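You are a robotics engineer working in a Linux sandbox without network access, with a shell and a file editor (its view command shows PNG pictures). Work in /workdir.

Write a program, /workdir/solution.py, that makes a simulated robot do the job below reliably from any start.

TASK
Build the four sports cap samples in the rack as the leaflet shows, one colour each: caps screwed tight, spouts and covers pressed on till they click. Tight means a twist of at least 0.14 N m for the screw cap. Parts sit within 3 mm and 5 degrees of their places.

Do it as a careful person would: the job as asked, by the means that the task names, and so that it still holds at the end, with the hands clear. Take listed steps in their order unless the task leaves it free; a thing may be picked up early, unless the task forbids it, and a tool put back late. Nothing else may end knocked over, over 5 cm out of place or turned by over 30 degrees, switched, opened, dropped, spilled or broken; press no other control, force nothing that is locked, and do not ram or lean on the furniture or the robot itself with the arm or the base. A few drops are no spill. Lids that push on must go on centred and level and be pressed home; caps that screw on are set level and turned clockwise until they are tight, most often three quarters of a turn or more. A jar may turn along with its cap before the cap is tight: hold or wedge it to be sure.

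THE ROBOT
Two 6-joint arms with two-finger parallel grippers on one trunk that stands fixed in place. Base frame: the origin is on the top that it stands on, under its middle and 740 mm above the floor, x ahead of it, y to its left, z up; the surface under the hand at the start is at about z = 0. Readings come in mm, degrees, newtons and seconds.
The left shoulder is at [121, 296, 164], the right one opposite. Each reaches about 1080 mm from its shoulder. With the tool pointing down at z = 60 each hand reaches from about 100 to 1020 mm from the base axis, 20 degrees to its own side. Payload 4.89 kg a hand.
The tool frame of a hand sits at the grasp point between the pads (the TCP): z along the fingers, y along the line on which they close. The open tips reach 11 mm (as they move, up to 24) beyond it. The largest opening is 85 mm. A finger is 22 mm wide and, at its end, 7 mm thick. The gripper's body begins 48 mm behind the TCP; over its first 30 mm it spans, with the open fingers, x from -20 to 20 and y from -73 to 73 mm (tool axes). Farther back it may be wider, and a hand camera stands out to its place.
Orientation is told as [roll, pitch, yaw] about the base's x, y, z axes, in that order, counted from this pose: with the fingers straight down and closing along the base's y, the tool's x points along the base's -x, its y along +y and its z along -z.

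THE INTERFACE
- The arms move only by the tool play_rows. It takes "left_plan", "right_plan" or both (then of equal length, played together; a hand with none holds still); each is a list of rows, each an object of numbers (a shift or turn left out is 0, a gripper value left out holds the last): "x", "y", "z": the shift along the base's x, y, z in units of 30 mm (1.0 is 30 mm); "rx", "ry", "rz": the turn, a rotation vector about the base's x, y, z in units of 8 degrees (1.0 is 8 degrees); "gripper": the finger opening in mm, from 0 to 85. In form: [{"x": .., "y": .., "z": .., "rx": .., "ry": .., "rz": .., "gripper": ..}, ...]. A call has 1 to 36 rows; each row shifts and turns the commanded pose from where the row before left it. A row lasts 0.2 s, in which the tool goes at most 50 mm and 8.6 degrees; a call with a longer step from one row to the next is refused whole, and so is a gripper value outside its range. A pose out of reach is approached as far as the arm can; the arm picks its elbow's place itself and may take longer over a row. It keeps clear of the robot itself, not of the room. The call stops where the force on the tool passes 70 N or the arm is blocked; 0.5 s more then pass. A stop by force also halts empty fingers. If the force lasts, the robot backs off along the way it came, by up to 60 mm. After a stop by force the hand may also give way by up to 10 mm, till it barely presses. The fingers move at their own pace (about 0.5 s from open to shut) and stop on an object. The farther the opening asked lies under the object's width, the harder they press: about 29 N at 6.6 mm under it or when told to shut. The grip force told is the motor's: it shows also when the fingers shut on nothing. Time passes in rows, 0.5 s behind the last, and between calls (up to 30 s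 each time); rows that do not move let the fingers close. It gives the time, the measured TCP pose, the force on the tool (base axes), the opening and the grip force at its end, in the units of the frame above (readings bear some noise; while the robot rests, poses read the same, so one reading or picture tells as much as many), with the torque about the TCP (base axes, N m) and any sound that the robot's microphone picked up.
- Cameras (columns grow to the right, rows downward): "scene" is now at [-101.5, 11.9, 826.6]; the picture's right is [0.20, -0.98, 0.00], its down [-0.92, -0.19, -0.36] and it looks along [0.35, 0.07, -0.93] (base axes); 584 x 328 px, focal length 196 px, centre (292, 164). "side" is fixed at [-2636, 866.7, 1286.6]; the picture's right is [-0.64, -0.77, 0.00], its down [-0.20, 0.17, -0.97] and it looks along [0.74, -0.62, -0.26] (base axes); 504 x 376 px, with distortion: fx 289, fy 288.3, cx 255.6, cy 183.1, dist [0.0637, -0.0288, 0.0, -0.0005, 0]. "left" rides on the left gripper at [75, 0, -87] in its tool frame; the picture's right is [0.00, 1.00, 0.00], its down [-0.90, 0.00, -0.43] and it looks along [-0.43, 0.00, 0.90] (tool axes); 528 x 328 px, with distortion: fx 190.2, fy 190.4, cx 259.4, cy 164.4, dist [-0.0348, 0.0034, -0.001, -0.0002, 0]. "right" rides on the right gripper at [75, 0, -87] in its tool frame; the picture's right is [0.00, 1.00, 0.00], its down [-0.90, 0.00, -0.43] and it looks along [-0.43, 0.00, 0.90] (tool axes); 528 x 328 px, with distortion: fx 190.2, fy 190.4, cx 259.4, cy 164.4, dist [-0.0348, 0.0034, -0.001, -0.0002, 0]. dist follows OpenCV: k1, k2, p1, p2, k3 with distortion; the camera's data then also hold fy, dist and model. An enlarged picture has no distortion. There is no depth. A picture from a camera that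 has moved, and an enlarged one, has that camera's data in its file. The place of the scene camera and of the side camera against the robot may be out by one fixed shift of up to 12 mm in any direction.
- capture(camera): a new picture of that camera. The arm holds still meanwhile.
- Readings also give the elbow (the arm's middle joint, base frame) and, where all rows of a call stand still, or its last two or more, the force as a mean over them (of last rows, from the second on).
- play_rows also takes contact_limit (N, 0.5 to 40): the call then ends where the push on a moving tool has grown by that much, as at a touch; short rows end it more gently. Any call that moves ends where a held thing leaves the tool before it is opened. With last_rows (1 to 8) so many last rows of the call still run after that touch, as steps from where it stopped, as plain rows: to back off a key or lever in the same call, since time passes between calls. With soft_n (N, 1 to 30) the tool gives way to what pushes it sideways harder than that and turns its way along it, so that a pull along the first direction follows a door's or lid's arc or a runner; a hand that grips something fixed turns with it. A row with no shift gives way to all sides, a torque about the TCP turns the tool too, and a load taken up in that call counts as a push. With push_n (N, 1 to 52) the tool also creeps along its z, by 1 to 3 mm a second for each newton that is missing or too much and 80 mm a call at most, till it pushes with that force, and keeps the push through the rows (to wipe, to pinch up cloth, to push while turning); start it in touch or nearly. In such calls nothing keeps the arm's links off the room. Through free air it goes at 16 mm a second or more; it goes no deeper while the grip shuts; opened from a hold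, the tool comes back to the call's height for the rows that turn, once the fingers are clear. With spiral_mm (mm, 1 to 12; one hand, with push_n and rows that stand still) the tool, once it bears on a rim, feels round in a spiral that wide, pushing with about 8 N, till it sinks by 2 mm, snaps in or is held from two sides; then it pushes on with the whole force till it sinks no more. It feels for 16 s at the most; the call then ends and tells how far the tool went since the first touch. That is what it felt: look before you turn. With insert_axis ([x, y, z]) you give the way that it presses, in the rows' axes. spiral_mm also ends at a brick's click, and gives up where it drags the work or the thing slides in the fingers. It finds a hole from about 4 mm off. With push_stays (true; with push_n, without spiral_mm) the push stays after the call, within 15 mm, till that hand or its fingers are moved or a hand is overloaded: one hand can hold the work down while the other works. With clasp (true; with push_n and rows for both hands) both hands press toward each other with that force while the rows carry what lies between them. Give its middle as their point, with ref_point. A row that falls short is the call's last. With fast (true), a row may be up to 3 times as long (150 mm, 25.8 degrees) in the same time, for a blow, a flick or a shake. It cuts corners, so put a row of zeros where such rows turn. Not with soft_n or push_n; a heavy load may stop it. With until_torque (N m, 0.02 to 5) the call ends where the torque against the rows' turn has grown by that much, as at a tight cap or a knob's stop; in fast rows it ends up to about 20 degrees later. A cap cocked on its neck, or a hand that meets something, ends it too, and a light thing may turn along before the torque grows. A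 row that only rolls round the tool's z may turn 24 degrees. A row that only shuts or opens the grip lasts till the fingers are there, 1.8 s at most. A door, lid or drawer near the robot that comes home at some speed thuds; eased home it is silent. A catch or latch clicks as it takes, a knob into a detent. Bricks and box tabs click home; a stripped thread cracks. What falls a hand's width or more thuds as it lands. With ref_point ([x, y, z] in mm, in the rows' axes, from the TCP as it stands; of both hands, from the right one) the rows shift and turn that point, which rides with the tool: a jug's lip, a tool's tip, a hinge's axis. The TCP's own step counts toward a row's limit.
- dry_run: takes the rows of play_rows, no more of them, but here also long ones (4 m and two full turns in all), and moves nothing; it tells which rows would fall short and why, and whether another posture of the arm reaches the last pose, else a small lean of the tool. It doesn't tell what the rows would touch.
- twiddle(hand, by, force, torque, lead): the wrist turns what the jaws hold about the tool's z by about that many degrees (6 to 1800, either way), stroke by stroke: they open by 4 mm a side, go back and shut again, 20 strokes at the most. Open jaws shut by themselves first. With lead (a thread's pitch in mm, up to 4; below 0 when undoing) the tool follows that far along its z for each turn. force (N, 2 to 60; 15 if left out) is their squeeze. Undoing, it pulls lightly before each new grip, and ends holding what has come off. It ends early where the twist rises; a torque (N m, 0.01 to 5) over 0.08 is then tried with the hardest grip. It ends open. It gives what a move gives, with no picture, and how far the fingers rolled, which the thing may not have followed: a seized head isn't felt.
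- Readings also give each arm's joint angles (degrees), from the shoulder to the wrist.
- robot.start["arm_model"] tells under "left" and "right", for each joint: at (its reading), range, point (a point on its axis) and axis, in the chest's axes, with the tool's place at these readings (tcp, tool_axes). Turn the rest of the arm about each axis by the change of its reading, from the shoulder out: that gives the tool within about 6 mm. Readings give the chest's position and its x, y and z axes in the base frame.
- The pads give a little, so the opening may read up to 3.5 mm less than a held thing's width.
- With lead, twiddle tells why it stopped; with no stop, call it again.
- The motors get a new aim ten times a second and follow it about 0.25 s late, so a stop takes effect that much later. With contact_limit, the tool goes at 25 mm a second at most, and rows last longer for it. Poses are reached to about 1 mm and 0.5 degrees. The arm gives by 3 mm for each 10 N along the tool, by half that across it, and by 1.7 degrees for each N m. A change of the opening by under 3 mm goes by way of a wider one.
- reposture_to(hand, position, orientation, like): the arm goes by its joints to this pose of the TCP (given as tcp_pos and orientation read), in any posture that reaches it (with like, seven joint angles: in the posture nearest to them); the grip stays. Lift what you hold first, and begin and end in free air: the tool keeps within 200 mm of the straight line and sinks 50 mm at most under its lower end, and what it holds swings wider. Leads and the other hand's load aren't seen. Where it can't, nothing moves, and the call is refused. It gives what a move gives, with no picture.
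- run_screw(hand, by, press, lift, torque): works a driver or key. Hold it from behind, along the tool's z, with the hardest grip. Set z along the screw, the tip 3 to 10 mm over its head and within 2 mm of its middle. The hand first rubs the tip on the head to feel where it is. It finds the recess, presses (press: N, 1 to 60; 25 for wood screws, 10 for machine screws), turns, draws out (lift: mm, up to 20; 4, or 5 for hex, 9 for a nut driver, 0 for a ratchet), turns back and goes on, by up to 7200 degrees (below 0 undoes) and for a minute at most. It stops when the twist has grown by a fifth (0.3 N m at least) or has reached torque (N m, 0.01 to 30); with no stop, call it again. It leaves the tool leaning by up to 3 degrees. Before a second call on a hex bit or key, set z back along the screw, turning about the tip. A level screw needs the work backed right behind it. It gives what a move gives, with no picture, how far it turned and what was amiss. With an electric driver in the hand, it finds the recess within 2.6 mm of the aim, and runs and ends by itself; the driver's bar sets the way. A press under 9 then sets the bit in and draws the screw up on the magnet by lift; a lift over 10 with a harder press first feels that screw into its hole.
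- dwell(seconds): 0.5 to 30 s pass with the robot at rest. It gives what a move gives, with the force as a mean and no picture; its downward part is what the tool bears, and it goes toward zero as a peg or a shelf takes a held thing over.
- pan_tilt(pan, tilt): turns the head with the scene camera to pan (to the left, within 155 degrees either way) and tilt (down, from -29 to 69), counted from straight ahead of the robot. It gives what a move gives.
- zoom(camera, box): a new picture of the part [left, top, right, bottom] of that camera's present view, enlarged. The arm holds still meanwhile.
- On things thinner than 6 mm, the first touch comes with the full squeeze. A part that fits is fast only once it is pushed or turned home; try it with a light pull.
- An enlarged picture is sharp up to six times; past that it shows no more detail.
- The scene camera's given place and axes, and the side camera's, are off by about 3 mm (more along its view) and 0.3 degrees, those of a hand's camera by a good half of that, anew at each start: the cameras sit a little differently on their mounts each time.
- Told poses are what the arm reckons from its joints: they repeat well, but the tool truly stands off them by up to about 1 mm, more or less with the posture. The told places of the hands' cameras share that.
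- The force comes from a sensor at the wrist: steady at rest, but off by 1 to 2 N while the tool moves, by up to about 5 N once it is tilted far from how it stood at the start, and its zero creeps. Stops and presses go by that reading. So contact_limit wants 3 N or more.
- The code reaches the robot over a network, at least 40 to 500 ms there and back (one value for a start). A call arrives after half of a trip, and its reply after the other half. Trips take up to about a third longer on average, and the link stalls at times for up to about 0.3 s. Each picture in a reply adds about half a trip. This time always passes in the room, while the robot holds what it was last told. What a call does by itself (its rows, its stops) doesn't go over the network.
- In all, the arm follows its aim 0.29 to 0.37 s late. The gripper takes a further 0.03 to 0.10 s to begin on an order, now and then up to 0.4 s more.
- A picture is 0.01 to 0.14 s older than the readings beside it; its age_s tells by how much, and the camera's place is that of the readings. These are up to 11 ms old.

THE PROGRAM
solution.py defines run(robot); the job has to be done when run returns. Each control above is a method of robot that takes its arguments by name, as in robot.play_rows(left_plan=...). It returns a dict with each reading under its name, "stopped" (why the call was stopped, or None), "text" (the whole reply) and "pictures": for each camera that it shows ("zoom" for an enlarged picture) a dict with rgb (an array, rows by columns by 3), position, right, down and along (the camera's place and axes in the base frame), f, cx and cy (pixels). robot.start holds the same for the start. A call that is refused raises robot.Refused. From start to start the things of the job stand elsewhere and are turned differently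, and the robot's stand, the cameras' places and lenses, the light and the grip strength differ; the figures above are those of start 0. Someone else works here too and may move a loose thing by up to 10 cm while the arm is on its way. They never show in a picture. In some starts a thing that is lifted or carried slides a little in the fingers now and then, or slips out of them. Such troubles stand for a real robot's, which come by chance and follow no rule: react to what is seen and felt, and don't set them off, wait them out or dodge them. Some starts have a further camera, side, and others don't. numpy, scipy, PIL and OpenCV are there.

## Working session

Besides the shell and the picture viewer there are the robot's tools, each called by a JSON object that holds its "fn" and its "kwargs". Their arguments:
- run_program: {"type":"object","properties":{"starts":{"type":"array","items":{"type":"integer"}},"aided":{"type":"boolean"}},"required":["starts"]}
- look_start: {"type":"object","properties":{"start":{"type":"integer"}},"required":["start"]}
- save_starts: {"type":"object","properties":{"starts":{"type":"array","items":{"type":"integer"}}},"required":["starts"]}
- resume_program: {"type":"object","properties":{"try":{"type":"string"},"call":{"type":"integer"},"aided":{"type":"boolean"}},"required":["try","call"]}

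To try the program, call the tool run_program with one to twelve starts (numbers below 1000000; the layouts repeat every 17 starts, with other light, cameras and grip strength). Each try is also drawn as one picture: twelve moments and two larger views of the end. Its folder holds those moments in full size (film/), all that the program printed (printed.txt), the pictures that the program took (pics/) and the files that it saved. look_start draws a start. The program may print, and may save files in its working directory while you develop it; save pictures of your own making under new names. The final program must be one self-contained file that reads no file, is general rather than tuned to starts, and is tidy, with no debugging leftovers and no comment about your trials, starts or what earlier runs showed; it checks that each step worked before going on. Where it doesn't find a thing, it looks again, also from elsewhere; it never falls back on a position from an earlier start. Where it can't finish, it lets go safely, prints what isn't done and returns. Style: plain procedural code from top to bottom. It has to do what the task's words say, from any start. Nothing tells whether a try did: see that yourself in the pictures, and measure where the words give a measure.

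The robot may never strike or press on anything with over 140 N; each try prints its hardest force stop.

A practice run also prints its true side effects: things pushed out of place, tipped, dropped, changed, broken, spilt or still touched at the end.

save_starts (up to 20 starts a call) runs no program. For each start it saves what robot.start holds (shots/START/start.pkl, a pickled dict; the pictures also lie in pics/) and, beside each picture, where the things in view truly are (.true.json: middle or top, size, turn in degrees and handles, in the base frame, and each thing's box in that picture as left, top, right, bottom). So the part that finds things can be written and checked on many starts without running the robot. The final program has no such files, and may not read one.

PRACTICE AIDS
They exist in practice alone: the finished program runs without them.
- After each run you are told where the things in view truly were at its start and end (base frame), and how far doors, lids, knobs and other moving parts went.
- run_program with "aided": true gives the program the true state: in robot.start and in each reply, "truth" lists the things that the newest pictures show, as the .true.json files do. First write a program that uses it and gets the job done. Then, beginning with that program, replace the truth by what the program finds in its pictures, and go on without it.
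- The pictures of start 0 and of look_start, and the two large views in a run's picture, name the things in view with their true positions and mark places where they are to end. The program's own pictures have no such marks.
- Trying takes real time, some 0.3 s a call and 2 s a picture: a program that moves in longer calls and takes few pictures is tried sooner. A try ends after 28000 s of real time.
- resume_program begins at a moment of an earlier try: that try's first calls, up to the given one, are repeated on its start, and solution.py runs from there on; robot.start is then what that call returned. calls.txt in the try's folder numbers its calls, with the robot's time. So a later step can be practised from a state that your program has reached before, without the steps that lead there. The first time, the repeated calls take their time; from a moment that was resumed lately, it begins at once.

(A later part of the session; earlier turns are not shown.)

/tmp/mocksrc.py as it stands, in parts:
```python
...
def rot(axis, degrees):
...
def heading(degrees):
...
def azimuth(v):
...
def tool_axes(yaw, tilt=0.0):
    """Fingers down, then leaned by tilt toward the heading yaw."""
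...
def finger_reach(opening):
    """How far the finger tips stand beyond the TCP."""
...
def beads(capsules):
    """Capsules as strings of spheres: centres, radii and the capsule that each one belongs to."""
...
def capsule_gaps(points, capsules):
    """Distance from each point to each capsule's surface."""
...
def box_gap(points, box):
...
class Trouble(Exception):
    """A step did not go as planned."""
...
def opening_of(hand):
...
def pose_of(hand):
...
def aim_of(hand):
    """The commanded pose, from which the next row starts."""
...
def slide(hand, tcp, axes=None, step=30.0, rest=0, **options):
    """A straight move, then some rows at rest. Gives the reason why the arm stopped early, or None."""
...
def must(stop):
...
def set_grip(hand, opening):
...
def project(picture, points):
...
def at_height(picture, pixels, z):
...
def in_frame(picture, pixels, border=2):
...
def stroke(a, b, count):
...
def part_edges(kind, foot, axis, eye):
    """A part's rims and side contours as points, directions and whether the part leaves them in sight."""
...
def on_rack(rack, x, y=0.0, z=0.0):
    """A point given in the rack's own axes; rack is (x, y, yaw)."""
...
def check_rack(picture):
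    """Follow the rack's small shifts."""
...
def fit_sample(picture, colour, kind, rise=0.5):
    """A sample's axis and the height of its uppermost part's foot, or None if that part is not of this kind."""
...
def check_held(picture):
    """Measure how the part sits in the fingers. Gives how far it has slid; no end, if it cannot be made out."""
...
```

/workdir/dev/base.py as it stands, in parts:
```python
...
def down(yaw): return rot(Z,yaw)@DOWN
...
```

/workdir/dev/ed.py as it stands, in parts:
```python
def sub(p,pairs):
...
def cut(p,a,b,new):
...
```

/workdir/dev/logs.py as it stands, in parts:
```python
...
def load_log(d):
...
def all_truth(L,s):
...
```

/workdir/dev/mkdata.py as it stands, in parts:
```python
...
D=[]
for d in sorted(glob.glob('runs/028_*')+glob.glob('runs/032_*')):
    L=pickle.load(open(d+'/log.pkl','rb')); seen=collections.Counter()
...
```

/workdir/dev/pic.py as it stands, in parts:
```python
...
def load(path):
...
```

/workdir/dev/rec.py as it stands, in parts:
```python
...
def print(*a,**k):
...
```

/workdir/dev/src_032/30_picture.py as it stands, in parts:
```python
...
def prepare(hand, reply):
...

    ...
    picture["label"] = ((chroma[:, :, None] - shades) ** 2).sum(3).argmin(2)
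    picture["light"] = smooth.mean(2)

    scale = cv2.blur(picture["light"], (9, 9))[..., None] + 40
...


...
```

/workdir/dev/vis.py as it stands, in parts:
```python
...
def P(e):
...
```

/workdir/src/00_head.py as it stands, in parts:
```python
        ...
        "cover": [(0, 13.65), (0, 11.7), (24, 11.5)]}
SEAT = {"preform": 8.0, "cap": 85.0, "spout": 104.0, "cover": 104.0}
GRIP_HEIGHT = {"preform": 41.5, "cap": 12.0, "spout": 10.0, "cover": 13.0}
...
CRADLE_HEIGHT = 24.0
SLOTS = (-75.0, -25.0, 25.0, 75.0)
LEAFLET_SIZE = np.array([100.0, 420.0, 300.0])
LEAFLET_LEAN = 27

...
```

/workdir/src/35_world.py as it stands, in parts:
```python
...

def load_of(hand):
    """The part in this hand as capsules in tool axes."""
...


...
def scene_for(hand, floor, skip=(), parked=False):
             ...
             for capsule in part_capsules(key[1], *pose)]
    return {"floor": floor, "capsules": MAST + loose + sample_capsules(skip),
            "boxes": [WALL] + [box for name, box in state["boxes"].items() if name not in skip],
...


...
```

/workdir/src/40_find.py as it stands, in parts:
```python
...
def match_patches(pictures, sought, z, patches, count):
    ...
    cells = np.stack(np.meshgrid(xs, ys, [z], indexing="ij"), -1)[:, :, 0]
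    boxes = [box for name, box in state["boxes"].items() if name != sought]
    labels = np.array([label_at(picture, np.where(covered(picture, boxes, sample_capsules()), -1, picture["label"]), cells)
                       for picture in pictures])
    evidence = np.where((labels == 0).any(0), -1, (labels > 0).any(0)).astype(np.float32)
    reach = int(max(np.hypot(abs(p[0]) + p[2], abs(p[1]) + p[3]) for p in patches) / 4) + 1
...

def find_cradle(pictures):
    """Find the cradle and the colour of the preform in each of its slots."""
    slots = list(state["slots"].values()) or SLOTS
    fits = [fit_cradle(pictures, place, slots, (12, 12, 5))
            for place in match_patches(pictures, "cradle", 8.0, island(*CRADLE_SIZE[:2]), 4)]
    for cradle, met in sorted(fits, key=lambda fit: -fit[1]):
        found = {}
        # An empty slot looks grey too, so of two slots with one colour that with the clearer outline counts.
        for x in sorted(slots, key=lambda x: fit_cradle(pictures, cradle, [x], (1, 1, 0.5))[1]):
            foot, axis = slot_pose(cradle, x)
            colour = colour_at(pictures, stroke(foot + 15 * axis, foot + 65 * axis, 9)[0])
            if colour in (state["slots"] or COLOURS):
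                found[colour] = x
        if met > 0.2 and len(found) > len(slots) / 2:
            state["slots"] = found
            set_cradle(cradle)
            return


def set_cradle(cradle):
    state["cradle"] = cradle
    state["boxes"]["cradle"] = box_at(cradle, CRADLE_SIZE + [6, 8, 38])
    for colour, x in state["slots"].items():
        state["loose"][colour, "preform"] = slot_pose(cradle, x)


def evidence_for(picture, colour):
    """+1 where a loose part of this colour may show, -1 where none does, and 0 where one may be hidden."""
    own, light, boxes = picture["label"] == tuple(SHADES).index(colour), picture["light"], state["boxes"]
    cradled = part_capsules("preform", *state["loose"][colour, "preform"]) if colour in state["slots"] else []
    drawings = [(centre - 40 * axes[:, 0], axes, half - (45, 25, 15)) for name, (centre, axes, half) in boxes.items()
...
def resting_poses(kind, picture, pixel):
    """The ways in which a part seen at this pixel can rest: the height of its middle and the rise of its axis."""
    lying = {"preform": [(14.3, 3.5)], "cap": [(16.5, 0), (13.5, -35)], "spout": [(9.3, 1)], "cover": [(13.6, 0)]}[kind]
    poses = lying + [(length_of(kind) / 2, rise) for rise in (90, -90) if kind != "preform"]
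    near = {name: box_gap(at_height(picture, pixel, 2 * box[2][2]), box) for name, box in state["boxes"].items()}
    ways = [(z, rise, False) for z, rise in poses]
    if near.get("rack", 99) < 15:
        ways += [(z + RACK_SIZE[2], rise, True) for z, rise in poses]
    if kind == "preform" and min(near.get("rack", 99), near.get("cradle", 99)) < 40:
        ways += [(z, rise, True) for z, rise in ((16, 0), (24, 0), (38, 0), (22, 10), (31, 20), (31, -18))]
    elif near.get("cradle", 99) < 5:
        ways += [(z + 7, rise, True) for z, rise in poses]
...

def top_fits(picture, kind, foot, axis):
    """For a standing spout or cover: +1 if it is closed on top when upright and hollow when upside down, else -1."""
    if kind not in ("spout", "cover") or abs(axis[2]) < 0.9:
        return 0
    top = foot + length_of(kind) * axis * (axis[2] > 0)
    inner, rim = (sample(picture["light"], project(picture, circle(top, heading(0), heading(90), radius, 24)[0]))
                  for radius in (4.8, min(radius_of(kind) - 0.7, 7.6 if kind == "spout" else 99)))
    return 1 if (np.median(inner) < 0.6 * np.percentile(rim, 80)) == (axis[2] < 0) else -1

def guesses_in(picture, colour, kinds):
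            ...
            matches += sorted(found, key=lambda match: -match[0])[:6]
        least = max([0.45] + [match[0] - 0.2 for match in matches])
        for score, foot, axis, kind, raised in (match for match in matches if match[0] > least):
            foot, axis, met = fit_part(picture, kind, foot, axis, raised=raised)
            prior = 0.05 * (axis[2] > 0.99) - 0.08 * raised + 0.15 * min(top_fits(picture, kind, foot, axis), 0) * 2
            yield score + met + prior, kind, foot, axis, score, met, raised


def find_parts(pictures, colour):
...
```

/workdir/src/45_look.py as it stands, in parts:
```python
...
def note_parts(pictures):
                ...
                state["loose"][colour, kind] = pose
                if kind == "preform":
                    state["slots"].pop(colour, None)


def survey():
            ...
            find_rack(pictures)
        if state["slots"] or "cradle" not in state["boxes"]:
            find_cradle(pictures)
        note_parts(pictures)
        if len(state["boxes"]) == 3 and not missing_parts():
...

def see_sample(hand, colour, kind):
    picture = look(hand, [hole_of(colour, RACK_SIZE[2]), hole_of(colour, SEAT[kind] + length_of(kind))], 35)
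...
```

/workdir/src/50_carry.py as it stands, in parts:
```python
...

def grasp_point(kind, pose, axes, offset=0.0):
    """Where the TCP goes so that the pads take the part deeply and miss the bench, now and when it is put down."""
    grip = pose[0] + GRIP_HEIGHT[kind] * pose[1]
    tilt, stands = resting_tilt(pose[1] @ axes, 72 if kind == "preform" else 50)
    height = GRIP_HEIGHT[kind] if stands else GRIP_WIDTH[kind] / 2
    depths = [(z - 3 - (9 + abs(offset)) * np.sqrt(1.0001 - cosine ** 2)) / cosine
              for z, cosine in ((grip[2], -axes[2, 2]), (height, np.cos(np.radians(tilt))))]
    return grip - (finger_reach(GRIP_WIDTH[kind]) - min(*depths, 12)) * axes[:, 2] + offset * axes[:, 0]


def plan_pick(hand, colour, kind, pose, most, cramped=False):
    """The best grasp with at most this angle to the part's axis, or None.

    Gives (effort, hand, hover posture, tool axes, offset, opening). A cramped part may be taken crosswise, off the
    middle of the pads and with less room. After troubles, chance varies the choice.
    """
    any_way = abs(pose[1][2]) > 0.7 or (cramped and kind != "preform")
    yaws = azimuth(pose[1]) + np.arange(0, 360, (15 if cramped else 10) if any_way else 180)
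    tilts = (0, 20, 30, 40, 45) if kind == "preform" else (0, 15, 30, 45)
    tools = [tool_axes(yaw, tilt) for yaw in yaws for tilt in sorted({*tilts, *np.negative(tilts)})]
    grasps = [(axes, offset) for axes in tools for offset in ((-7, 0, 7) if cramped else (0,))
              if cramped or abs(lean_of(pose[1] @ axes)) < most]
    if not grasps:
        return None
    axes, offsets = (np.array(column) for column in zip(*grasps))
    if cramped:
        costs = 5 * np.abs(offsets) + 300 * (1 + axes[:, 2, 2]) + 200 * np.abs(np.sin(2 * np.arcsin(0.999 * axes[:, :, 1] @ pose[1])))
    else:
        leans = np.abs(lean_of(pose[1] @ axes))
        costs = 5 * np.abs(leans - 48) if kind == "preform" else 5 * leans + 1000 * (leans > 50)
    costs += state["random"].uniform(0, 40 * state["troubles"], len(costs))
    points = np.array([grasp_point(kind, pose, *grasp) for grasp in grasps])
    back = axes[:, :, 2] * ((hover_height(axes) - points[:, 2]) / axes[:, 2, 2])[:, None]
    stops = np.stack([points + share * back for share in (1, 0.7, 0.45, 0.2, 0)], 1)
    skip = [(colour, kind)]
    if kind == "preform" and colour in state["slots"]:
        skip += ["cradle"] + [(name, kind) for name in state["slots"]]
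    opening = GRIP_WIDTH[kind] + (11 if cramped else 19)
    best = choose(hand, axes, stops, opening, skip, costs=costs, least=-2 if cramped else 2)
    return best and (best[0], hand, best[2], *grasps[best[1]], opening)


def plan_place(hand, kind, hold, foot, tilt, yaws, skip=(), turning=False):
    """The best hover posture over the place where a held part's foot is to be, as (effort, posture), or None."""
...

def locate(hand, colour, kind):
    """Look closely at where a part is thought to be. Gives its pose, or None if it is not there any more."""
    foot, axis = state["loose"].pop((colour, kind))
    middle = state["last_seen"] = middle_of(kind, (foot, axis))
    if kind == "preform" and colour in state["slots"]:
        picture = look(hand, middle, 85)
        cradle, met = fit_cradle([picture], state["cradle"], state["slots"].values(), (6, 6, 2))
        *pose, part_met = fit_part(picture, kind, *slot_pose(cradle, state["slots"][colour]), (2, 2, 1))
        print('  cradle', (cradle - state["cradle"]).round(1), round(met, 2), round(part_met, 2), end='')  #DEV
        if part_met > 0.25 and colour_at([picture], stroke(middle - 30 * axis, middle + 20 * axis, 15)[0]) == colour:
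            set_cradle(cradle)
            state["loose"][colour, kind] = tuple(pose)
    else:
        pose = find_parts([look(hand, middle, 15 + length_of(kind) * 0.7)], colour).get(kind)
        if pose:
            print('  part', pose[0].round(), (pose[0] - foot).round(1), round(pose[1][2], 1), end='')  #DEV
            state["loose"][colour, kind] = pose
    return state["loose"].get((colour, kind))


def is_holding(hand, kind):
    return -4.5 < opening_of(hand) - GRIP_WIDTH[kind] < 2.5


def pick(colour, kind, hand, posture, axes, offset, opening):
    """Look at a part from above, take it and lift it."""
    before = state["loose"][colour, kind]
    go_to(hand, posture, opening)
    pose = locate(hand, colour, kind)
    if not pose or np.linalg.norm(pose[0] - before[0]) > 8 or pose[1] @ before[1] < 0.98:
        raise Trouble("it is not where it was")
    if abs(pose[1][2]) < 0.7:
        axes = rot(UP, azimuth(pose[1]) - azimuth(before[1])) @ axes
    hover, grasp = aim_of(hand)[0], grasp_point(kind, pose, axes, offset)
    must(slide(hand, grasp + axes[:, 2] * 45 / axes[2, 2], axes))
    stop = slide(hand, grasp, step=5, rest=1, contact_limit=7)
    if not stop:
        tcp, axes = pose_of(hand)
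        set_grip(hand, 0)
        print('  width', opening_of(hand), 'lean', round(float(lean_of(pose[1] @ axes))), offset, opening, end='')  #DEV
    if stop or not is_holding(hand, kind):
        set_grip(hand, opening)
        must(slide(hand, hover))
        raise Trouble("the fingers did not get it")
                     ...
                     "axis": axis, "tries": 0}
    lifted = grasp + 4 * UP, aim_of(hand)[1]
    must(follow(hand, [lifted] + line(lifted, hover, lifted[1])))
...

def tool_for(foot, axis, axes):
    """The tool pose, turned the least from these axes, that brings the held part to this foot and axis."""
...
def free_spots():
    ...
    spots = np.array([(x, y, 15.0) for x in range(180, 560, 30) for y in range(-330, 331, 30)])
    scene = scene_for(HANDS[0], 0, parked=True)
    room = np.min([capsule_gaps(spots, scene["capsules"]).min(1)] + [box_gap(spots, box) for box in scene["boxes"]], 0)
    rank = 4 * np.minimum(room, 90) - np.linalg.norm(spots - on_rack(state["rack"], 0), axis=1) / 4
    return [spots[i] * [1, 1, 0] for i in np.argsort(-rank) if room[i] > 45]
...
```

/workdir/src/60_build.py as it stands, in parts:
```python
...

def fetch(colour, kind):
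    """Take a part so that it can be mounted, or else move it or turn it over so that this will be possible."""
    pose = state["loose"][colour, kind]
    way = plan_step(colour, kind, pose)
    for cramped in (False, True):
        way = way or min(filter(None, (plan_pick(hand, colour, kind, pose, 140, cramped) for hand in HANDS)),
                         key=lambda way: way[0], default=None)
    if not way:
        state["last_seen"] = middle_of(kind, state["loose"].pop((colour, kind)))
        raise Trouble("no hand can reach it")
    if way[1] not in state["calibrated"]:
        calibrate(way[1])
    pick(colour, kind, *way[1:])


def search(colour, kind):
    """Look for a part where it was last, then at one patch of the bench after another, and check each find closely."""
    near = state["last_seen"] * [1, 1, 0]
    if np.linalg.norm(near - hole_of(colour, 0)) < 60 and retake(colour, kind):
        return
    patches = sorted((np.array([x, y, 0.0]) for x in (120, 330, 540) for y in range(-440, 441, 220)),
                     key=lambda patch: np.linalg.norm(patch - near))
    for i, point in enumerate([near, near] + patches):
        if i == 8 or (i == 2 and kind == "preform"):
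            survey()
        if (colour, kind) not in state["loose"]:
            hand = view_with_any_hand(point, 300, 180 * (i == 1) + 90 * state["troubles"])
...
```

View /workdir/pics/m.png

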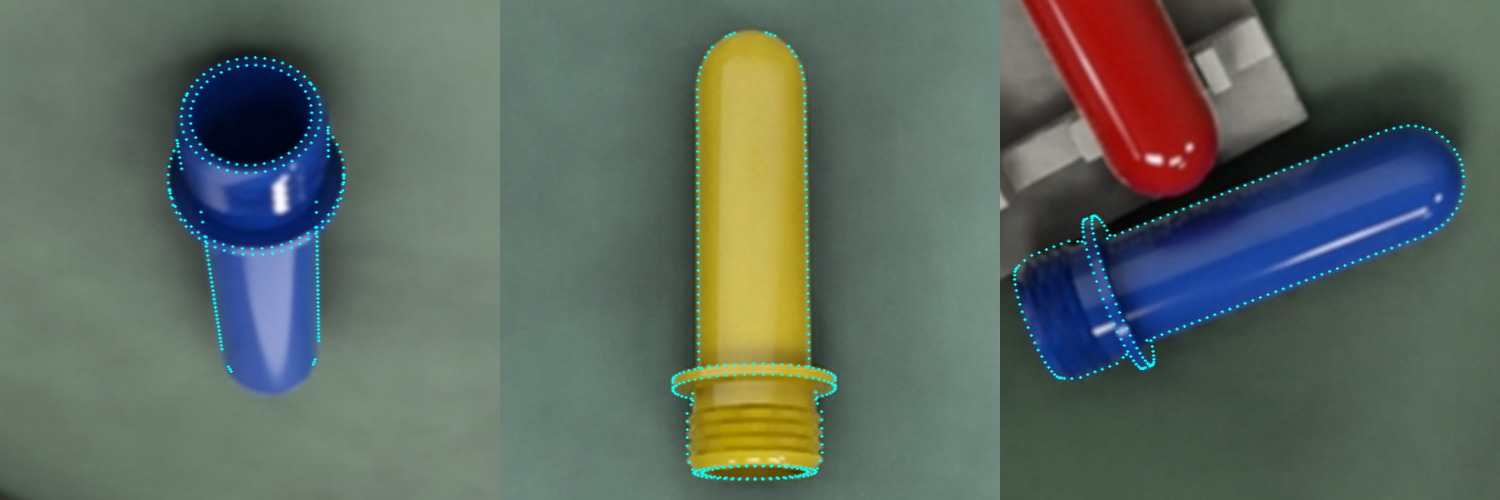

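```bash
cd /workdir; export OMP_NUM_THREADS=1 OPENBLAS_NUM_THREADS=1
cat > /tmp/e4.py <<'E'
import sys; sys.path.insert(0,'dev')
from ed import *
sub('00_head.py',[("SLOTS = (-75.0, -25.0, 25.0, 75.0)\n","SLOTS = (-75.0, -25.0, 25.0, 75.0)\nRAILS = (-26.0, 20.0)\n")])
cut('40_find.py','def find_cradle(','def evidence_for','''def find_cradle(pictures):
    """Find the cradle and, the first time, the colour of the preform in each of its slots."""
    known = "cradle" in state["boxes"]
    slots = list(state["slots"].values()) if known else SLOTS
    fits = [fit_cradle(pictures, place, slots, (12, 12, 5))
            for place in match_patches(pictures, "cradle", 8.0, island(*CRADLE_SIZE[:2]), 4)]
    for cradle, met in sorted(fits, key=lambda fit: -fit[1]):
        found = {}
        # An empty slot looks grey too, so of two slots with one colour that with the clearer outline counts.
        for x in () if known else sorted(slots, key=lambda x: fit_cradle(pictures, cradle, [x], (1, 1, 0.5))[1]):
            foot, axis = slot_pose(cradle, x)
            colour = colour_at(pictures, stroke(foot + 15 * axis, foot + 65 * axis, 9)[0])
            if colour in COLOURS:
                found[colour] = x
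        if met > 0.2 and (known or len(found) > 2):
            state["slots"].update(found)
            set_cradle(cradle)
            return


def set_cradle(cradle):
    state["cradle"] = cradle
    state["boxes"]["cradle"] = box_at(cradle, CRADLE_SIZE)
    for colour, x in state["slots"].items():
        state["loose"][colour, "preform"] = slot_pose(cradle, x)


''')
sub('40_find.py',[
('''    boxes = [box for name, box in state["boxes"].items() if name != sought]
    labels = np.array([label_at(picture, np.where(covered(picture, boxes, sample_capsules()), -1, picture["label"]), cells)
                       for picture in pictures])
''','''    boxes = [box for name, box in state["boxes"].items() if name != sought]
    labels = np.array([label_at(view, np.where(covered(view, boxes, sample_capsules()), -1, view["label"]), cells)
                       for view in pictures])
'''),
("at_height(picture, pixel, 2 * box[2][2]), box)","at_height(picture, pixel, 2 * box[2][2] + 12), box)"),
('near.get("rack", 99) < 15','near.get("rack", 99) < 20'),('near.get("cradle", 99)) < 40','near.get("cradle", 99)) < 45'),('near.get("cradle", 99) < 5','near.get("cradle", 99) < 15'),
])
sub('35_world.py',[
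('''def load_of(hand):''','''def rail_capsules():
    """The cradle's two rails with their teeth."""
    cradle = state["cradle"]
    rails = [(on_rack(cradle, -95, y, 8), on_rack(cradle, 95, y, 8), 5) for y in RAILS]
    return rails + [(on_rack(cradle, x + side, y, 12), on_rack(cradle, x + side, y, 24), 4)
                    for x in SLOTS for side in (-15, 15) for y in RAILS]


def load_of(hand):'''),
('''    return {"floor": floor, "capsules": MAST + loose + sample_capsules(skip),''','''    rails = rail_capsules() if "cradle" in state["boxes"] and "cradle" not in skip and floor < 50 else []
    return {"floor": floor, "capsules": MAST + loose + rails + sample_capsules(skip),'''),
])
sub('45_look.py',[('''                if kind == "preform":
                    state["slots"].pop(colour, None)
''',''),
('''        if state["slots"] or "cradle" not in state["boxes"]:
            find_cradle(pictures)
''','''        if state["slots"] or "cradle" not in state["boxes"]:
            find_cradle(pictures)
''')])
cut('50_carry.py','def grasp_point(','def plan_place','''def grasp_point(kind, pose, axes, offset=0.0):
    """Where the TCP goes so that the pads take the part deeply and miss what it rests on, now and when it is put down.

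    The offset runs along a preform, and for the small parts across the pads.
    """
    along, across = (offset, 0.0) if kind == "preform" else (0.0, offset)
    grip = pose[0] + (GRIP_HEIGHT[kind] + along) * pose[1]
    floor = RACK_SIZE[2] * (middle_of(kind, pose)[2] > RACK_SIZE[2] + 4)
    tilt, stands = resting_tilt(pose[1] @ axes, 72 if kind == "preform" else 50)
    height = GRIP_HEIGHT[kind] if stands else GRIP_WIDTH[kind] / 2
    depths = [(z - 3 - (9 + abs(across)) * np.sqrt(1.0001 - cosine ** 2)) / cosine
              for z, cosine in ((grip[2] - floor, -axes[2, 2]), (height, np.cos(np.radians(tilt))))]
    return grip - (finger_reach(GRIP_WIDTH[kind]) - min(*depths, 12)) * axes[:, 2] + across * axes[:, 0]


def approaches(points, axes):
    """For each tool pose: places on the way to it along the fingers, from the height of travel down."""
    back = axes[:, :, 2] * ((hover_height(axes) - points[:, 2]) / axes[:, 2, 2])[:, None]
    return np.stack([points + share * back for share in (1, 0.7, 0.45, 0.2, 0)], 1)


def plan_pick(hand, colour, kind, pose, most, cramped=False):
    """The best grasp with at most this angle to the part's axis, or None.

    Gives (effort, hand, hover posture, tool axes, offset, opening). A cramped part may be taken crosswise, off its
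    middle and with less room. After troubles, chance varies the choice.
    """
    any_way = abs(pose[1][2]) > 0.7 or (cramped and kind != "preform")
    yaws = azimuth(pose[1]) + np.arange(0, 360, (15 if cramped else 10) if any_way else 180)
    tilts = (0, 20, 30, 40, 45) if kind == "preform" else (0, 15, 30, 45)
    tools = [tool_axes(yaw, tilt) for yaw in yaws for tilt in sorted({*tilts, *np.negative(tilts)})]
    if cramped and kind == "preform":
        tools += [rot(pose[1], roll) @ axes for axes in tools for roll in (-24, -12, 12, 24)]
    offsets = (0,) if not cramped else (-27, -18, -9, 0, 9, 18) if kind == "preform" else (-7, 0, 7)
    grasps = [(axes, offset) for axes in tools for offset in offsets if cramped or abs(lean_of(pose[1] @ axes)) < most]
    if not grasps:
        return None
    axes, offsets = (np.array(column) for column in zip(*grasps))
    if cramped:
        askew = np.abs(np.sin(2 * np.arcsin(0.999 * axes[:, :, 1] @ pose[1]))) + 2 * np.abs(axes[:, 2, 1])
        costs = 35 * np.abs(offsets) / np.abs(offsets).max() + 300 * (1 + axes[:, 2, 2]) + 200 * askew
    else:
        leans = np.abs(lean_of(pose[1] @ axes))
        costs = 5 * np.abs(leans - 48) if kind == "preform" else 5 * leans + 1000 * (leans > 50)
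    costs += state["random"].uniform(0, 40 * state["troubles"], len(costs))
    stops = approaches(np.array([grasp_point(kind, pose, *grasp) for grasp in grasps]), axes)
    skip = [(colour, kind)]
    if kind == "preform" and colour in state["slots"]:
        skip += ["cradle"] + [(name, kind) for name in state["slots"]]
    opening = GRIP_WIDTH[kind] + (9 if cramped else 19)
    best = choose(hand, axes, stops, opening, skip, costs=costs, least=-1 if cramped else 2)
    return best and (best[0], hand, best[2], *grasps[best[1]], opening)


''')
cut('50_carry.py','def locate(','def is_holding','''def locate(hand, colour, kind):
    """Look closely at where a part is thought to be. Gives its pose, or None if it is not there any more."""
    foot, axis = state["loose"].pop((colour, kind))
    middle = state["last_seen"] = middle_of(kind, (foot, axis))
    picture = look(hand, middle, 85 if kind == "preform" else 17 + 0.7 * length_of(kind))
    if kind == "preform" and colour in state["slots"]:
        cradle, met = fit_cradle([picture], state["cradle"], state["slots"].values(), (6, 6, 2))
        *pose, part_met = fit_part(picture, kind, *slot_pose(cradle, state["slots"][colour]), (2, 2, 1))
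        print('  cradle', (cradle - state["cradle"]).round(1), round(met, 2), round(part_met, 2), end='')  #DEV
        if part_met > 0.4 and colour_at([picture], stroke(middle - 30 * axis, middle + 20 * axis, 15)[0]) == colour:
            set_cradle(cradle)
            state["loose"][colour, kind] = tuple(pose)
        else:
            del state["slots"][colour]
            survey()
            return None
    else:
        for name, pose in find_parts([picture], colour).items():
            if name == kind or np.linalg.norm(middle_of(name, pose) - middle) < 15:
                print('  part', name, middle_of(name, pose).round(), round(pose[1][2], 1), end='')  #DEV
                state["loose"][colour, name] = pose
    return state["loose"].get((colour, kind))


def come_over(hand, colour, kind, posture, opening):
    """Hover over a part and see that it still lies as it did. Gives its pose, and its turn since then."""
    before = state["loose"][colour, kind]
    go_to(hand, posture, opening)
    pose = locate(hand, colour, kind)
    if not pose or np.linalg.norm(middle_of(kind, pose) - middle_of(kind, before)) > 9 or pose[1] @ before[1] < 0.97:
        raise Trouble("it is not where it was")
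    return pose, rot(UP, (azimuth(pose[1]) - azimuth(before[1])) * (abs(pose[1][2]) < 0.7))


''')
cut('50_carry.py','def pick(','    foot, axis = state["loose"].pop((colour, kind))\n    if kind == "preform":','''def pick(colour, kind, hand, posture, axes, offset, opening):
    """Look at a part from above, take it and lift it."""
    pose, turn = come_over(hand, colour, kind, posture, opening)
    axes = turn @ axes
    hover, grasp = aim_of(hand)[0], grasp_point(kind, pose, axes, offset)
    must(slide(hand, grasp + axes[:, 2] * 45 / axes[2, 2], axes))
    stop = slide(hand, grasp, step=5, rest=1, contact_limit=7)
    deep_enough = np.linalg.norm(pose_of(hand)[0] - grasp) < 6
    if deep_enough:
        if stop:
            must(slide(hand, pose_of(hand)[0] - 1.5 * axes[:, 2], rest=1))
        tcp, axes = pose_of(hand)
        set_grip(hand, 0)
        print('  width', opening_of(hand), 'lean', round(float(lean_of(pose[1] @ axes))), offset, opening, stop or '', end='')  #DEV
    if not deep_enough or not is_holding(hand, kind):
        set_grip(hand, opening)
        must(slide(hand, hover))
        raise Trouble("the fingers did not get it")
''')
sub('50_carry.py',[
('''    lifted = grasp + 4 * UP, aim_of(hand)[1]''','''    lifted = aim_of(hand)[0] + 4 * UP, aim_of(hand)[1]'''),
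('''def tool_for(''','''def room_around(points, skip=()):
    scene = scene_for(HANDS[0], 0, skip, parked=True)
    return np.min([capsule_gaps(points, scene["capsules"]).min(-1)] + [box_gap(points, box) for box in scene["boxes"]], 0)


def drag(colour, kind):
    """Where no grasp fits, put the shut fingers on the part and draw it out into the open. Gives whether they could."""
    pose, ways = state["loose"][colour, kind], []
    top = middle_of(kind, pose) + UP * (GRIP_WIDTH[kind] if abs(pose[1][2]) < 0.7 else length_of(kind)) / 2
    body = beads(part_capsules(kind, *pose))[0]
    for yaw in range(0, 360, 15):
        room = sum(np.minimum(room_around(body + far * heading(yaw), [(colour, kind)]), 50).mean() for far in (10, 25, 40))
        ways += [(tool_axes(yaw + half, tilt * (1 if half else -1)), heading(yaw), tilt - 4 * room)
                 for half in (0, 180) for tilt in (0, 15, 30, 45)]
    axes, pulls, costs = (np.array(column) for column in zip(*ways))
    costs += state["random"].uniform(0, 20 * state["troubles"], len(costs))
    points = top - 5 * pulls - finger_reach(0) * axes[:, :, 2]
    stops = np.concatenate([approaches(points, axes), (points + 50 * pulls)[:, None]], 1)
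    plans = [(*plan, hand) for hand in HANDS if (plan := choose(hand, axes, stops, 0, [(colour, kind)], costs=costs, least=0))]
    if not plans:
        return False
    _, i, posture, hand = min(plans, key=lambda plan: plan[0])
    moved = come_over(hand, colour, kind, posture, 85)[0]
    point = points[i] + middle_of(kind, moved) - middle_of(kind, pose)
    must(slide(hand, point - 25 * axes[i, :, 2], grip=0))
    slide(hand, point + 12 * axes[i, :, 2], step=2, contact_limit=5)
    slide(hand, aim_of(hand)[0] + 50 * pulls[i] - UP, step=3, contact_limit=15)
    print('  dragged', top.round(), pulls[i].round(1), axes[i, 2, 2].round(2), pose_of(hand)[0].round(), end='')  #DEV
    state["last_seen"] = middle_of(kind, state["loose"].pop((colour, kind))) + 25 * pulls[i]
    must(slide(hand, aim_of(hand)[0] - 45 * axes[i, :, 2]))
    raise_hand(hand)
    return True


def tool_for('''),
('''    scene = scene_for(HANDS[0], 0, parked=True)
    room = np.min([capsule_gaps(spots, scene["capsules"]).min(1)] + [box_gap(spots, box) for box in scene["boxes"]], 0)
''','''    room = room_around(spots)
'''),
])
cut('60_build.py','def fetch(','def search(','''def fetch(colour, kind):
    """Take a part so that it can be mounted, or else move it or turn it over so that this will be possible."""
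    pose = state["loose"][colour, kind]
    # The height of a preform that lies on something is not known well enough to mount it at once.
    awry = kind == "preform" and colour not in state["slots"] and abs(middle_of(kind, pose)[2] - LYING[kind][0][0]) > 0.1
    way = direct = not awry and plan_step(colour, kind, pose)
    for cramped in (False, True):
        way = way or min(filter(None, (plan_pick(hand, colour, kind, pose, 140, cramped) for hand in HANDS)),
                         key=lambda way: way[0], default=None)
    if way and way[1] not in state["calibrated"]:
        calibrate(way[1])
    if (not way or state["troubles"] % 5 == 4) and not direct and drag(colour, kind):
        state["troubles"] += 1
    elif way:
        pick(colour, kind, *way[1:])
        if not direct:
            set_down(way[1])
    else:
        state["last_seen"] = middle_of(kind, state["loose"].pop((colour, kind)))
        raise Trouble("no hand can reach it")


''')
sub('60_build.py',[('''        if i == 8 or (i == 2 and kind == "preform"):
            survey()
''','''        if i == 8:
            for name in KINDS[1:]:
                state["loose"].pop((colour, name), None)
            survey()
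''')])
sub('00_head.py',[('SEAT = {','''# How a part can lie on the bench: the height of its middle and the rise of its axis.
LYING = {"preform": [(14.3, 3.5)], "cap": [(16.5, 0), (13.5, -35)], "spout": [(9.3, 1)], "cover": [(13.6, 0)]}
SEAT = {''')])
s=open('src/40_find.py').read(); i=s.index('    lying = {"preform"'); j=s.index('    poses = lying')
open('src/40_find.py','w').write(s[:i]+s[j:].replace('poses = lying +','poses = LYING[kind] +'))
E
python3 /tmp/e4.py; grep -o "cradle \[[^]]*\] [0-9.]* [0-9.]*" runs/028*/dev.txt | awk '{print $NF}' | sort -n | head -8 | tr '\n' ' '; cat > dev/t_survey.py <<'E'
import sys,time,copy,json; sys.path.insert(0,'/workdir/dev')
from vis import *
import multiprocessing as mp
NM={'screw cap':'cap','spout':'spout','dust cover':'cover','preform':'preform'}
def one(d):
    L=pickle.load(open(d+'/log.pkl','rb')); S=[]
    for e in L:
        if e['tag'][1]!='survey': break
        S.append(e)
    T=all_truth(L[:len(S)+3],int(d.split('start')[1])); old=len(L[len(S)]['state']['loose'])
    state.update(copy.deepcopy(S[0]['state'])); pics=[]; t=time.time()
    for e in S[:6]:
        p0=e['reply']['pictures']['zoom']; pics.append(P(dict(e,pic=dict(p0,rgb=cv2.imdecode(p0['rgb'],1)))))
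    find_leaflet(pics); find_rack(pics); find_cradle(pics); t1=time.time(); note_parts(pics); bad=[]
    for (c,k),po in state['loose'].items():
        m=middle_of(k,po); u=min((u for u in T if u['name'] in NM),key=lambda u:np.linalg.norm(m-u['centre']))
        if NM[u['name']]!=k or np.linalg.norm(m-u['centre'])>9 or (k!='preform' and po[1][2]<.99): bad.append((c,k,m.round().tolist(),round(po[1][2],1),u['name'],round(np.linalg.norm(m-u['centre']))))
    return '%s npic %d old %d new %d boxes %d t %.0f+%.0f missing %s bad %s'%(d[5:],len(S),old,len(state['loose']),len(state['boxes']),t1-t,time.time()-t1,missing_parts(),bad)
for r in mp.Pool(2).imap(one,sorted(sum((glob.glob('runs/'+a+'*') for a in sys.argv[1:]),[]))): print(r,flush=True)
E
python3 dev/t_survey.py 028 032
```

```text
0.44 0.44 0.55 0.57 0.57 0.6 0.61 0.63 028_start102 npic 6 old 16 new 16 boxes 3 t 9+25 missing [] bad [('yellow', 'cap', [388.0, -237.0, 17.0], np.float64(-1.0), 'screw cap', 5)]
028_start104 npic 6 old 16 new 16 boxes 3 t 8+25 missing [] bad []
028_start105 npic 6 old 16 new 16 boxes 3 t 8+30 missing [] bad [('yellow', 'spout', [222.0, 31.0, 9.0], np.float64(0.0), 'spout', 2)]
028_start106 npic 6 old 16 new 16 boxes 3 t 10+32 missing [] bad []
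028_start107 npic 6 old 16 new 16 boxes 3 t 10+29 missing [] bad []
028_start108 npic 6 old 16 new 16 boxes 3 t 11+34 missing [] bad []
028_start109 npic 6 old 16 new 16 boxes 3 t 10+33 missing [] bad []
028_start110 npic 6 old 16 new 16 boxes 3 t 10+34 missing [] bad []
028_start111 npic 6 old 16 new 16 boxes 3 t 11+26 missing [] bad [('yellow', 'cover', [378.0, -134.0, 14.0], np.float64(0.0), 'dust cover', 3)]
028_start112 npic 6 old 16 new 16 boxes 3 t 11+37 missing [] bad []
028_start113 npic 6 old 16 new 16 boxes 3 t 9+30 missing [] bad [('yellow', 'cover', [247.0, -200.0, 14.0], np.float64(0.0), 'dust cover', 2)]
028_start118 npic 6 old 16 new 16 boxes 3 t 11+31 missing [] bad []
032_start0 npic 6 old 16 new 16 boxes 3 t 12+33 missing [] bad []
032_start1 npic 6 old 16 new 16 boxes 3 t 10+33 missing [] bad [('yellow', 'cap', [283.0, -240.0, 17.0], np.float64(-1.0), 'screw cap', 14)]
032_start11 npic 6 old 16 new 16 boxes 3 t 9+29 missing [] bad [('yellow', 'cover', [248.0, -199.0, 14.0], np.float64(0.0), 'dust cover', 2)]
032_start12 npic 6 old 16 new 16 boxes 3 t 11+36 missing [] bad []
032_start13 npic 6 old 16 new 16 boxes 3 t 10+32 missing [] bad []
032_start15 npic 6 old 16 new 16 boxes 3 t 10+35 missing [] bad [('yellow', 'cover', [210.0, -115.0, 12.0], np.float64(1.0), 'dust cover', 78)]
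```

```bash
cd /workdir; export OMP_NUM_THREADS=1 OPENBLAS_NUM_THREADS=1; cat > /tmp/t.py <<'E'
import sys,time,copy,json; sys.path.insert(0,'/workdir/dev')
from vis import *
ims=[]
for d,at in (('028_start102',(388,-237)),('028_start105',(222,31)),('028_start111',(378,-134)),('032_start1',(283,-240)),('032_start15',(210,-115))):
    L=pickle.load(open('runs/'+d+'/log.pkl','rb')); state.update(copy.deepcopy(L[6]['state'])); state['loose']={k:v for k,v in state['loose'].items() if k[1]=='preform'}; G=[]
    for j,e in enumerate(L[:6]):
        p0=e['reply']['pictures']['zoom']; p=P(dict(e,pic=dict(p0,rgb=cv2.imdecode(p0['rgb'],1))))
        if not in_frame(p,project(p,np.r_[at,10])): continue
        g=sorted([g for g in guesses_in(p,'yellow',KINDS[1:]) if np.hypot(*(middle_of(g[1],g[2:4])[:2]-at))<25],key=lambda g:-g[0])
        if g:
            print(d,j,['%s %.1f %.2f s%.2f m%.2f'%(a[1],a[3][2],a[0],a[4],a[5]) for a in g[:3]])
            im=cv2.resize(p['rgb'],None,fx=4,fy=4,interpolation=cv2.INTER_CUBIC); overlay(p,part_edges(*g[0][1:4],p['eye']),4,im)
            im=crop(im,p,np.r_[at,10],90,4).copy(); cv2.putText(im,'%s %d'%(d[9:],j),(2,12),0,.5,(255,255,255)); ims+=[im,crop(cv2.resize(np.uint8(127*(evidence_for(p,'yellow')+1)),None,fx=4,fy=4,interpolation=cv2.INTER_NEAREST),p,np.r_[at,10],90,4)]
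mont(ims,8)
E
python3 /tmp/t.py
```

```text
028_start102 0 ['cap -1.0 1.47 s0.91 m0.56', 'cap -0.6 1.27 s0.88 m0.39', 'cap 1.0 1.24 s0.74 m0.45']
028_start102 4 ['cap -1.0 1.38 s0.88 m0.51', 'cap -0.6 1.37 s0.89 m0.48', 'cap -0.6 1.36 s0.86 m0.50']
028_start105 2 ['spout 0.0 1.32 s0.76 m0.56', 'spout 0.0 1.31 s0.79 m0.52', 'spout 0.0 1.29 s0.78 m0.50']
028_start105 3 ['spout 0.0 1.28 s0.77 m0.51', 'spout 0.0 1.24 s0.80 m0.44', 'spout 0.0 1.21 s0.80 m0.41']
028_start111 1 ['cover 0.0 1.41 s0.73 m0.68', 'cover 0.0 1.35 s0.74 m0.61', 'cap 1.0 1.26 s0.86 m0.34']
028_start111 4 ['cover 0.0 1.18 s0.72 m0.47', 'cover 0.0 1.18 s0.68 m0.50', 'cap 1.0 1.17 s0.81 m0.31']
032_start1 0 ['cap -1.0 1.33 s0.90 m0.43', 'cap -0.6 1.25 s0.88 m0.37', 'cap -0.6 1.25 s0.79 m0.46']
032_start1 2 ['cap -1.0 1.55 s0.87 m0.68', 'cap 1.0 1.44 s0.78 m0.62', 'cap 0.0 1.38 s0.79 m0.59']
032_start1 4 ['cap -1.0 1.37 s0.86 m0.51', 'cap -0.6 1.36 s0.88 m0.48', 'cap 1.0 1.33 s0.75 m0.53']
032_start15 2 ['cover 1.0 1.62 s0.69 m0.89', 'cover 0.0 1.32 s0.78 m0.54', 'cover 0.0 1.28 s0.80 m0.49']
032_start15 4 ['cover 1.0 1.39 s0.65 m0.69', 'cover 0.0 1.24 s0.74 m0.49', 'cover 0.0 1.13 s0.75 m0.38']
```

View /workdir/pics/m.png

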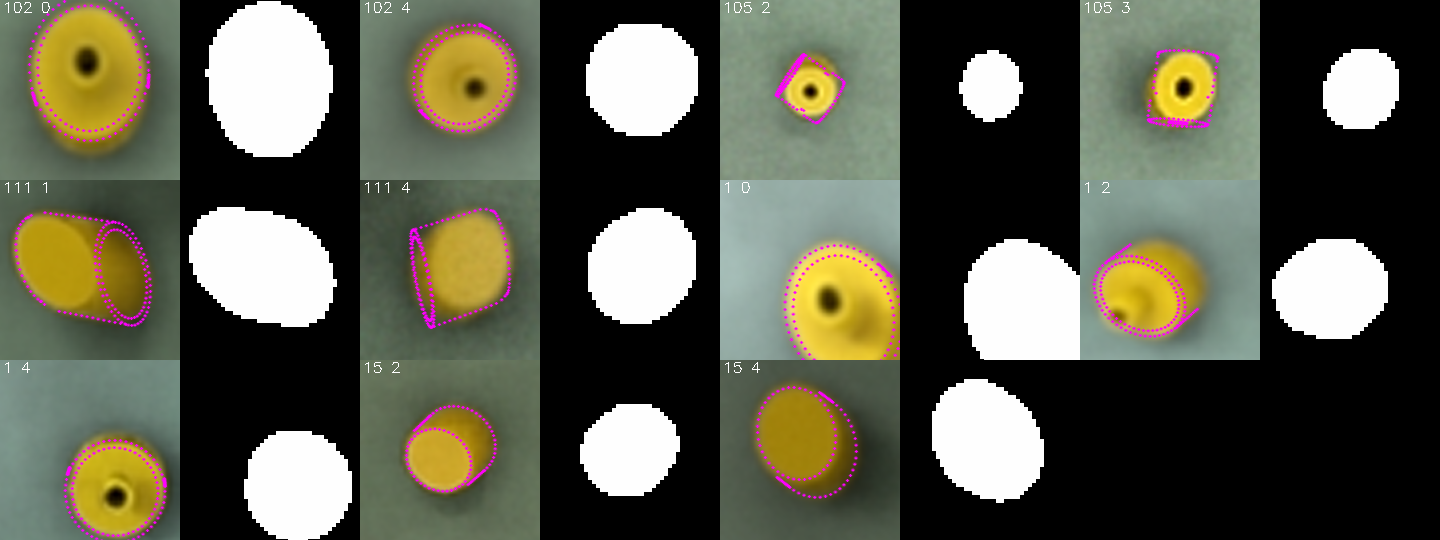

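```bash
cd /workdir; export OMP_NUM_THREADS=1 OPENBLAS_NUM_THREADS=1; python3 - <<'E'
import sys; sys.path.insert(0,'dev')
from ed import *
sub('30_picture.py',[('''    picture["light"] = smooth.mean(2)
''','''    picture["light"], picture["tint"] = smooth.mean(2), np.linalg.norm(chroma, axis=2)
''')])
sub('40_find.py',[('''    cradled = part''','''    own &= picture["tint"] > 0.5 * ndimage.maximum_filter(picture["tint"] * own, 5) * (colour != "grey")
    cradled = part'''),
('''        least = max([0.45] + [match[0] - 0.2 for match in matches])
        for score, foot, axis, kind, raised in (match for match in matches if match[0] > least):
            foot, axis, met = fit_part(picture, kind, foot, axis, raised=raised)
            prior = 0.05 * (axis[2] > 0.99) - 0.08 * raised + 0.15 * min(top_fits(picture, kind, foot, axis), 0) * 2
            yield score + met + prior, kind, foot, axis, score, met, raised
''','''        least = max([0.45] + [match[0] - 0.2 for match in matches])
        for score, foot, axis, kind, raised in matches:
            likely = 0.1 * (axis[2] > 0.99) - 0.08 * raised
            if score + max(likely, 0) > least:
                foot, axis, met = fit_part(picture, kind, foot, axis, raised=raised)
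                yield score + met + likely - 0.35 * top_is_wrong(picture, kind, foot, axis), kind, foot, axis, score, met
'''),
('''def top_fits(picture, kind, foot, axis):
    """For a standing spout or cover: +1 if it is closed on top when upright and hollow when upside down, else -1."""''','''def top_is_wrong(picture, kind, foot, axis):
    """A standing spout or cover has to be closed on top when upright, and hollow when upside down."""'''),
('''< 0.9:
        return 0
''','''< 0.9:
        return False
'''),
("return 1 if (np.median(inner) < 0.6 * np.percentile(rim, 80)) == (axis[2] < 0) else -1","return (np.median(inner) < 0.6 * np.percentile(rim, 80)) != (axis[2] < 0)")])
E
python3 dev/t_survey.py 028 032 | grep -v "missing \[\] bad \[\]"; python3 dev/t_find.py "x['scale']>1.6 and (i%2==0 or not x['usual'])"
```

```text
032_start15 npic 6 old 16 new 16 boxes 3 t 11+33 missing [] bad [('yellow', 'cover', [210.0, -115.0, 12.0], np.float64(1.0), 'dust cover', 78)]
('cap', False, np.True_) 48/48 t 0.6 margin [0.23 0.26 0.38] score [1.41 1.52 1.59] err [1.5 1.5 0.5] false 0
('cap', True, np.True_) 32/32 t 0.7 margin [0.48 0.59 0.68] score [1.7  1.77 1.84] err [2.8 1.8 0. ] false 0
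('cover', False, np.True_) 15/15 t 0.4 margin [0.4  0.48 0.57] score [1.56 1.63 1.8 ] err [0.8 0.4 0.4] false 0
('cover', True, np.True_) 20/20 t 0.4 margin [0.45 0.57 0.66] score [1.63 1.73 1.87] err [1.  0.6 0. ] false 0
('preform', False, np.True_) 59/62 t 2.0 margin [0.02 0.09 0.35] score [1.19 1.42 1.55] err [2.7 3.8 4.2] false 4
('spout', False, np.True_) 10/10 t 0.4 margin [0.34 0.36 0.43] score [1.62 1.66 1.7 ] err [0.7 0.7 0.3] false 0
('spout', True, np.True_) 33/33 t 0.6 margin [0.34 0.48 0.61] score [1.64 1.7  1.84] err [1.6 1.  0. ] false 0
252 11 yellow preform z15 t90 sc2.0 | preform 86 z14 s0.88 m0.54 | preform 93 z22 s0.85 m0.82
256 11 red preform z16 t83 sc1.8 | preform 86 z14 s0.75 m0.47 | preform 85 z22 s0.78 m0.76
469 15 grey preform z14 t87 sc2.0 | preform 86 z14 s0.54 m0.71 | preform 87 z20 s0.55 m0.81
```

```bash
cd /workdir; export OMP_NUM_THREADS=1 OPENBLAS_NUM_THREADS=1; cat dev/drop.py; grep -h "!! call" runs/027*/dev.txt runs/028*/dev.txt 2>/dev/null | grep -iv "reach\|Not done\|All four\|end clock" | cut -c1-230 | head -30; cat > /tmp/t.py <<'E'
import sys,time,copy,json,collections; sys.path.insert(0,'/workdir/dev')
from vis import *
import vis,io,contextlib
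V=vis.__dict__; NEW=(copy.deepcopy(PROFILE),copy.deepcopy(RIMS)); G={}; exec(open('dev/src_032/00_head.py').read(),G); OLD=(G['PROFILE'],G['RIMS'])
R=collections.defaultdict(list)
for d in sorted(glob.glob('runs/028_*'))[::2]:
    for e in load_log(d):
        if e['tag'][2] in('mount','see_sample') and e['note'] and e['note'][1]!='preform':
            c,k=e['note']
            for j,(pr,ri) in enumerate((OLD,NEW)):
                V['PROFILE'],V['RIMS']=pr,ri; state.update(copy.deepcopy(e['state'])); p=P(e) if j==0 else p; b=io.StringIO()
                with contextlib.redirect_stdout(b):
                    if e['tag'][2]=='mount': check_held(p)
                    else: check_rack(p); b.truncate(0); b.seek(0); fit_sample(p,c,k,5)
                t=b.getvalue(); v=[float(a) for a in t[t.index('[')+1:t.index(']')].split()]; m=float(t[t.index(']')+1:].split()[0])
                R[e['tag'][2],k,j].append([m,v[1] if e['tag'][2]=='mount' else v[2]])
for k in sorted(R): a=np.array(R[k]); print(k,len(a),'met',np.percentile(a[:,0],[0,20,50]).round(2),'z',np.percentile(a[:,1],[10,50,90]).round(1))
E
python3 /tmp/t.py; python3 dev/mockrun.py 0 6 9 11 | cut -c1-300
```

```text
# ---- dev stress test: let each part fall once on its way
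_follow=follow; DROPPED=set(); RNG=np.random.default_rng(int(abs(hash(time.time()))%2**31))
def follow(hand,poses,grip=None,**o):
    held=state['held']
    if held and held['hand']==hand and (held['colour'],held['kind']) not in DROPPED and inspect.stack(0)[1].function=='travel':
        DROPPED.add((held['colour'],held['kind'])); k=int(RNG.integers(0,len(poses))) if RNG.random()<.75 else 0
        rows=[];last=aim_of(hand)
        for p in poses[:k+3]:
            st=np.r_[(p[0]-last[0])/30,turn_between(last[1],p[1])/8]; rows.append(dict(zip(("x","y","z","rx","ry","rz"),map(float,st)))); last=p
        rows[k]['gripper']=float(GRIP_WIDTH[held['kind']]+25)
        order('play_rows',**{hand+'_plan':rows[:36]}); state['aim'][hand]=None
        if k>=36: set_grip(hand,60)
        dprint('\n DROP at',poses[k][0].round(),end=''); return 'dropped'
    return _follow(hand,poses,grip,**o)
!! call 52 blue preform: it has slid in the fingers
!! call 55 blue preform: it is not where it was
!! call 90 red preform: it has slid in the fingers
!! call 97 red preform: it did not enter the hole
!! call 105 red preform: it did not enter the hole
!! call 115 red preform: it did not enter the hole
!! call 124 red preform: it did not enter the hole
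!! call 132 red preform: it did not enter the hole
!! call 142 red preform: it did not enter the hole
!! call 152 red preform: it did not enter the hole
!! call 162 red preform: it did not enter the hole
!! call 186 yellow preform: it did not enter the hole
!! call 196 yellow preform: it did not enter the hole
!! call 205 yellow preform: it did not enter the hole
!! call 215 yellow preform: it did not enter the hole
!! call 219 yellow preform: it has slid in the fingers
!! call 228 yellow preform: it did not enter the hole
!! call 236 yellow preform: it did not enter the hole
!! call 244 yellow preform: it did not enter the hole
!! call 253 yellow preform: it did not enter the hole
!! call 272 grey preform: it has slid in the fingers
!! call 279 grey preform: it did not enter the hole
!! call 289 grey preform: it did not enter the hole
!! call 298 grey preform: it did not enter the hole
!! call 308 grey preform: it did not enter the hole
!! call 316 grey preform: it did not enter the hole
!! call 326 grey preform: it did not enter the hole
!! call 336 grey preform: it did not enter the hole
!! call 344 grey preform: it did not enter the hole
!! call 370 blue cap: it has slid in the fingers
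('mount', 'cap', 0) 30 met [0.25 0.39 0.84] z [-1.   0.1  1.2]
('mount', 'cap', 1) 30 met [0.26 0.38 0.86] z [-0.8  0.   1. ]
('mount', 'cover', 0) 19 met [0.69 0.84 0.89] z [-0.2  0.2  1. ]
('mount', 'cover', 1) 19 met [0.73 0.87 0.92] z [-0.8 -0.4  0.4]
('mount', 'spout', 0) 19 met [0.82 0.91 0.93] z [-0.6  0.1  0.5]
('mount', 'spout', 1) 19 met [0.84 0.91 0.92] z [0.2 1.  1.3]
('see_sample', 'cap', 0) 21 met [0.69 0.73 0.79] z [-1.3 -0.8 -0.5]
('see_sample', 'cap', 1) 21 met [0.67 0.69 0.78] z [-1.2 -0.8 -0.4]
('see_sample', 'cover', 0) 19 met [0.64 0.7  0.74] z [-0.4  0.2  0.6]
('see_sample', 'cover', 1) 19 met [0.52 0.6  0.69] z [-0.1  1.   1.5]
('see_sample', 'spout', 0) 19 met [0.66 0.69 0.78] z [-0.4  0.2  0.8]
('see_sample', 'spout', 1) 19 met [0.66 0.71 0.78] z [-0.4  0.   0.3]
All four samples are built.
start 0 clock 763 calls 339 cpu 11 L L L L L 342 312 12 L 336 318 12 L 156 156 156 156 30 12 L 48 126 126 126 126 102 12 L L L L L R R R
All four samples are built.
start 6 clock 785 calls 321 cpu 13 L R R R R 342 312 12 R 336 318 12 R 336 318 12 (move right cap) L 318 336 12 L L L L L L L R
All four samples are built.
start 9 clock 772 calls 338 cpu 11 L L L L L 336 318 12 L 336 318 12 (move left cap) L 336 318 12 (move left cap) L 336 318 12 L L L L L L L (move left cover) L
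All four samples are built.
start 11 clock 799 calls 325 cpu 11 L L L L L 336 318 12 L 336 318 12 L 342 312 12 (move left cap) R 270 276 108 12 R R R L L L L R
```

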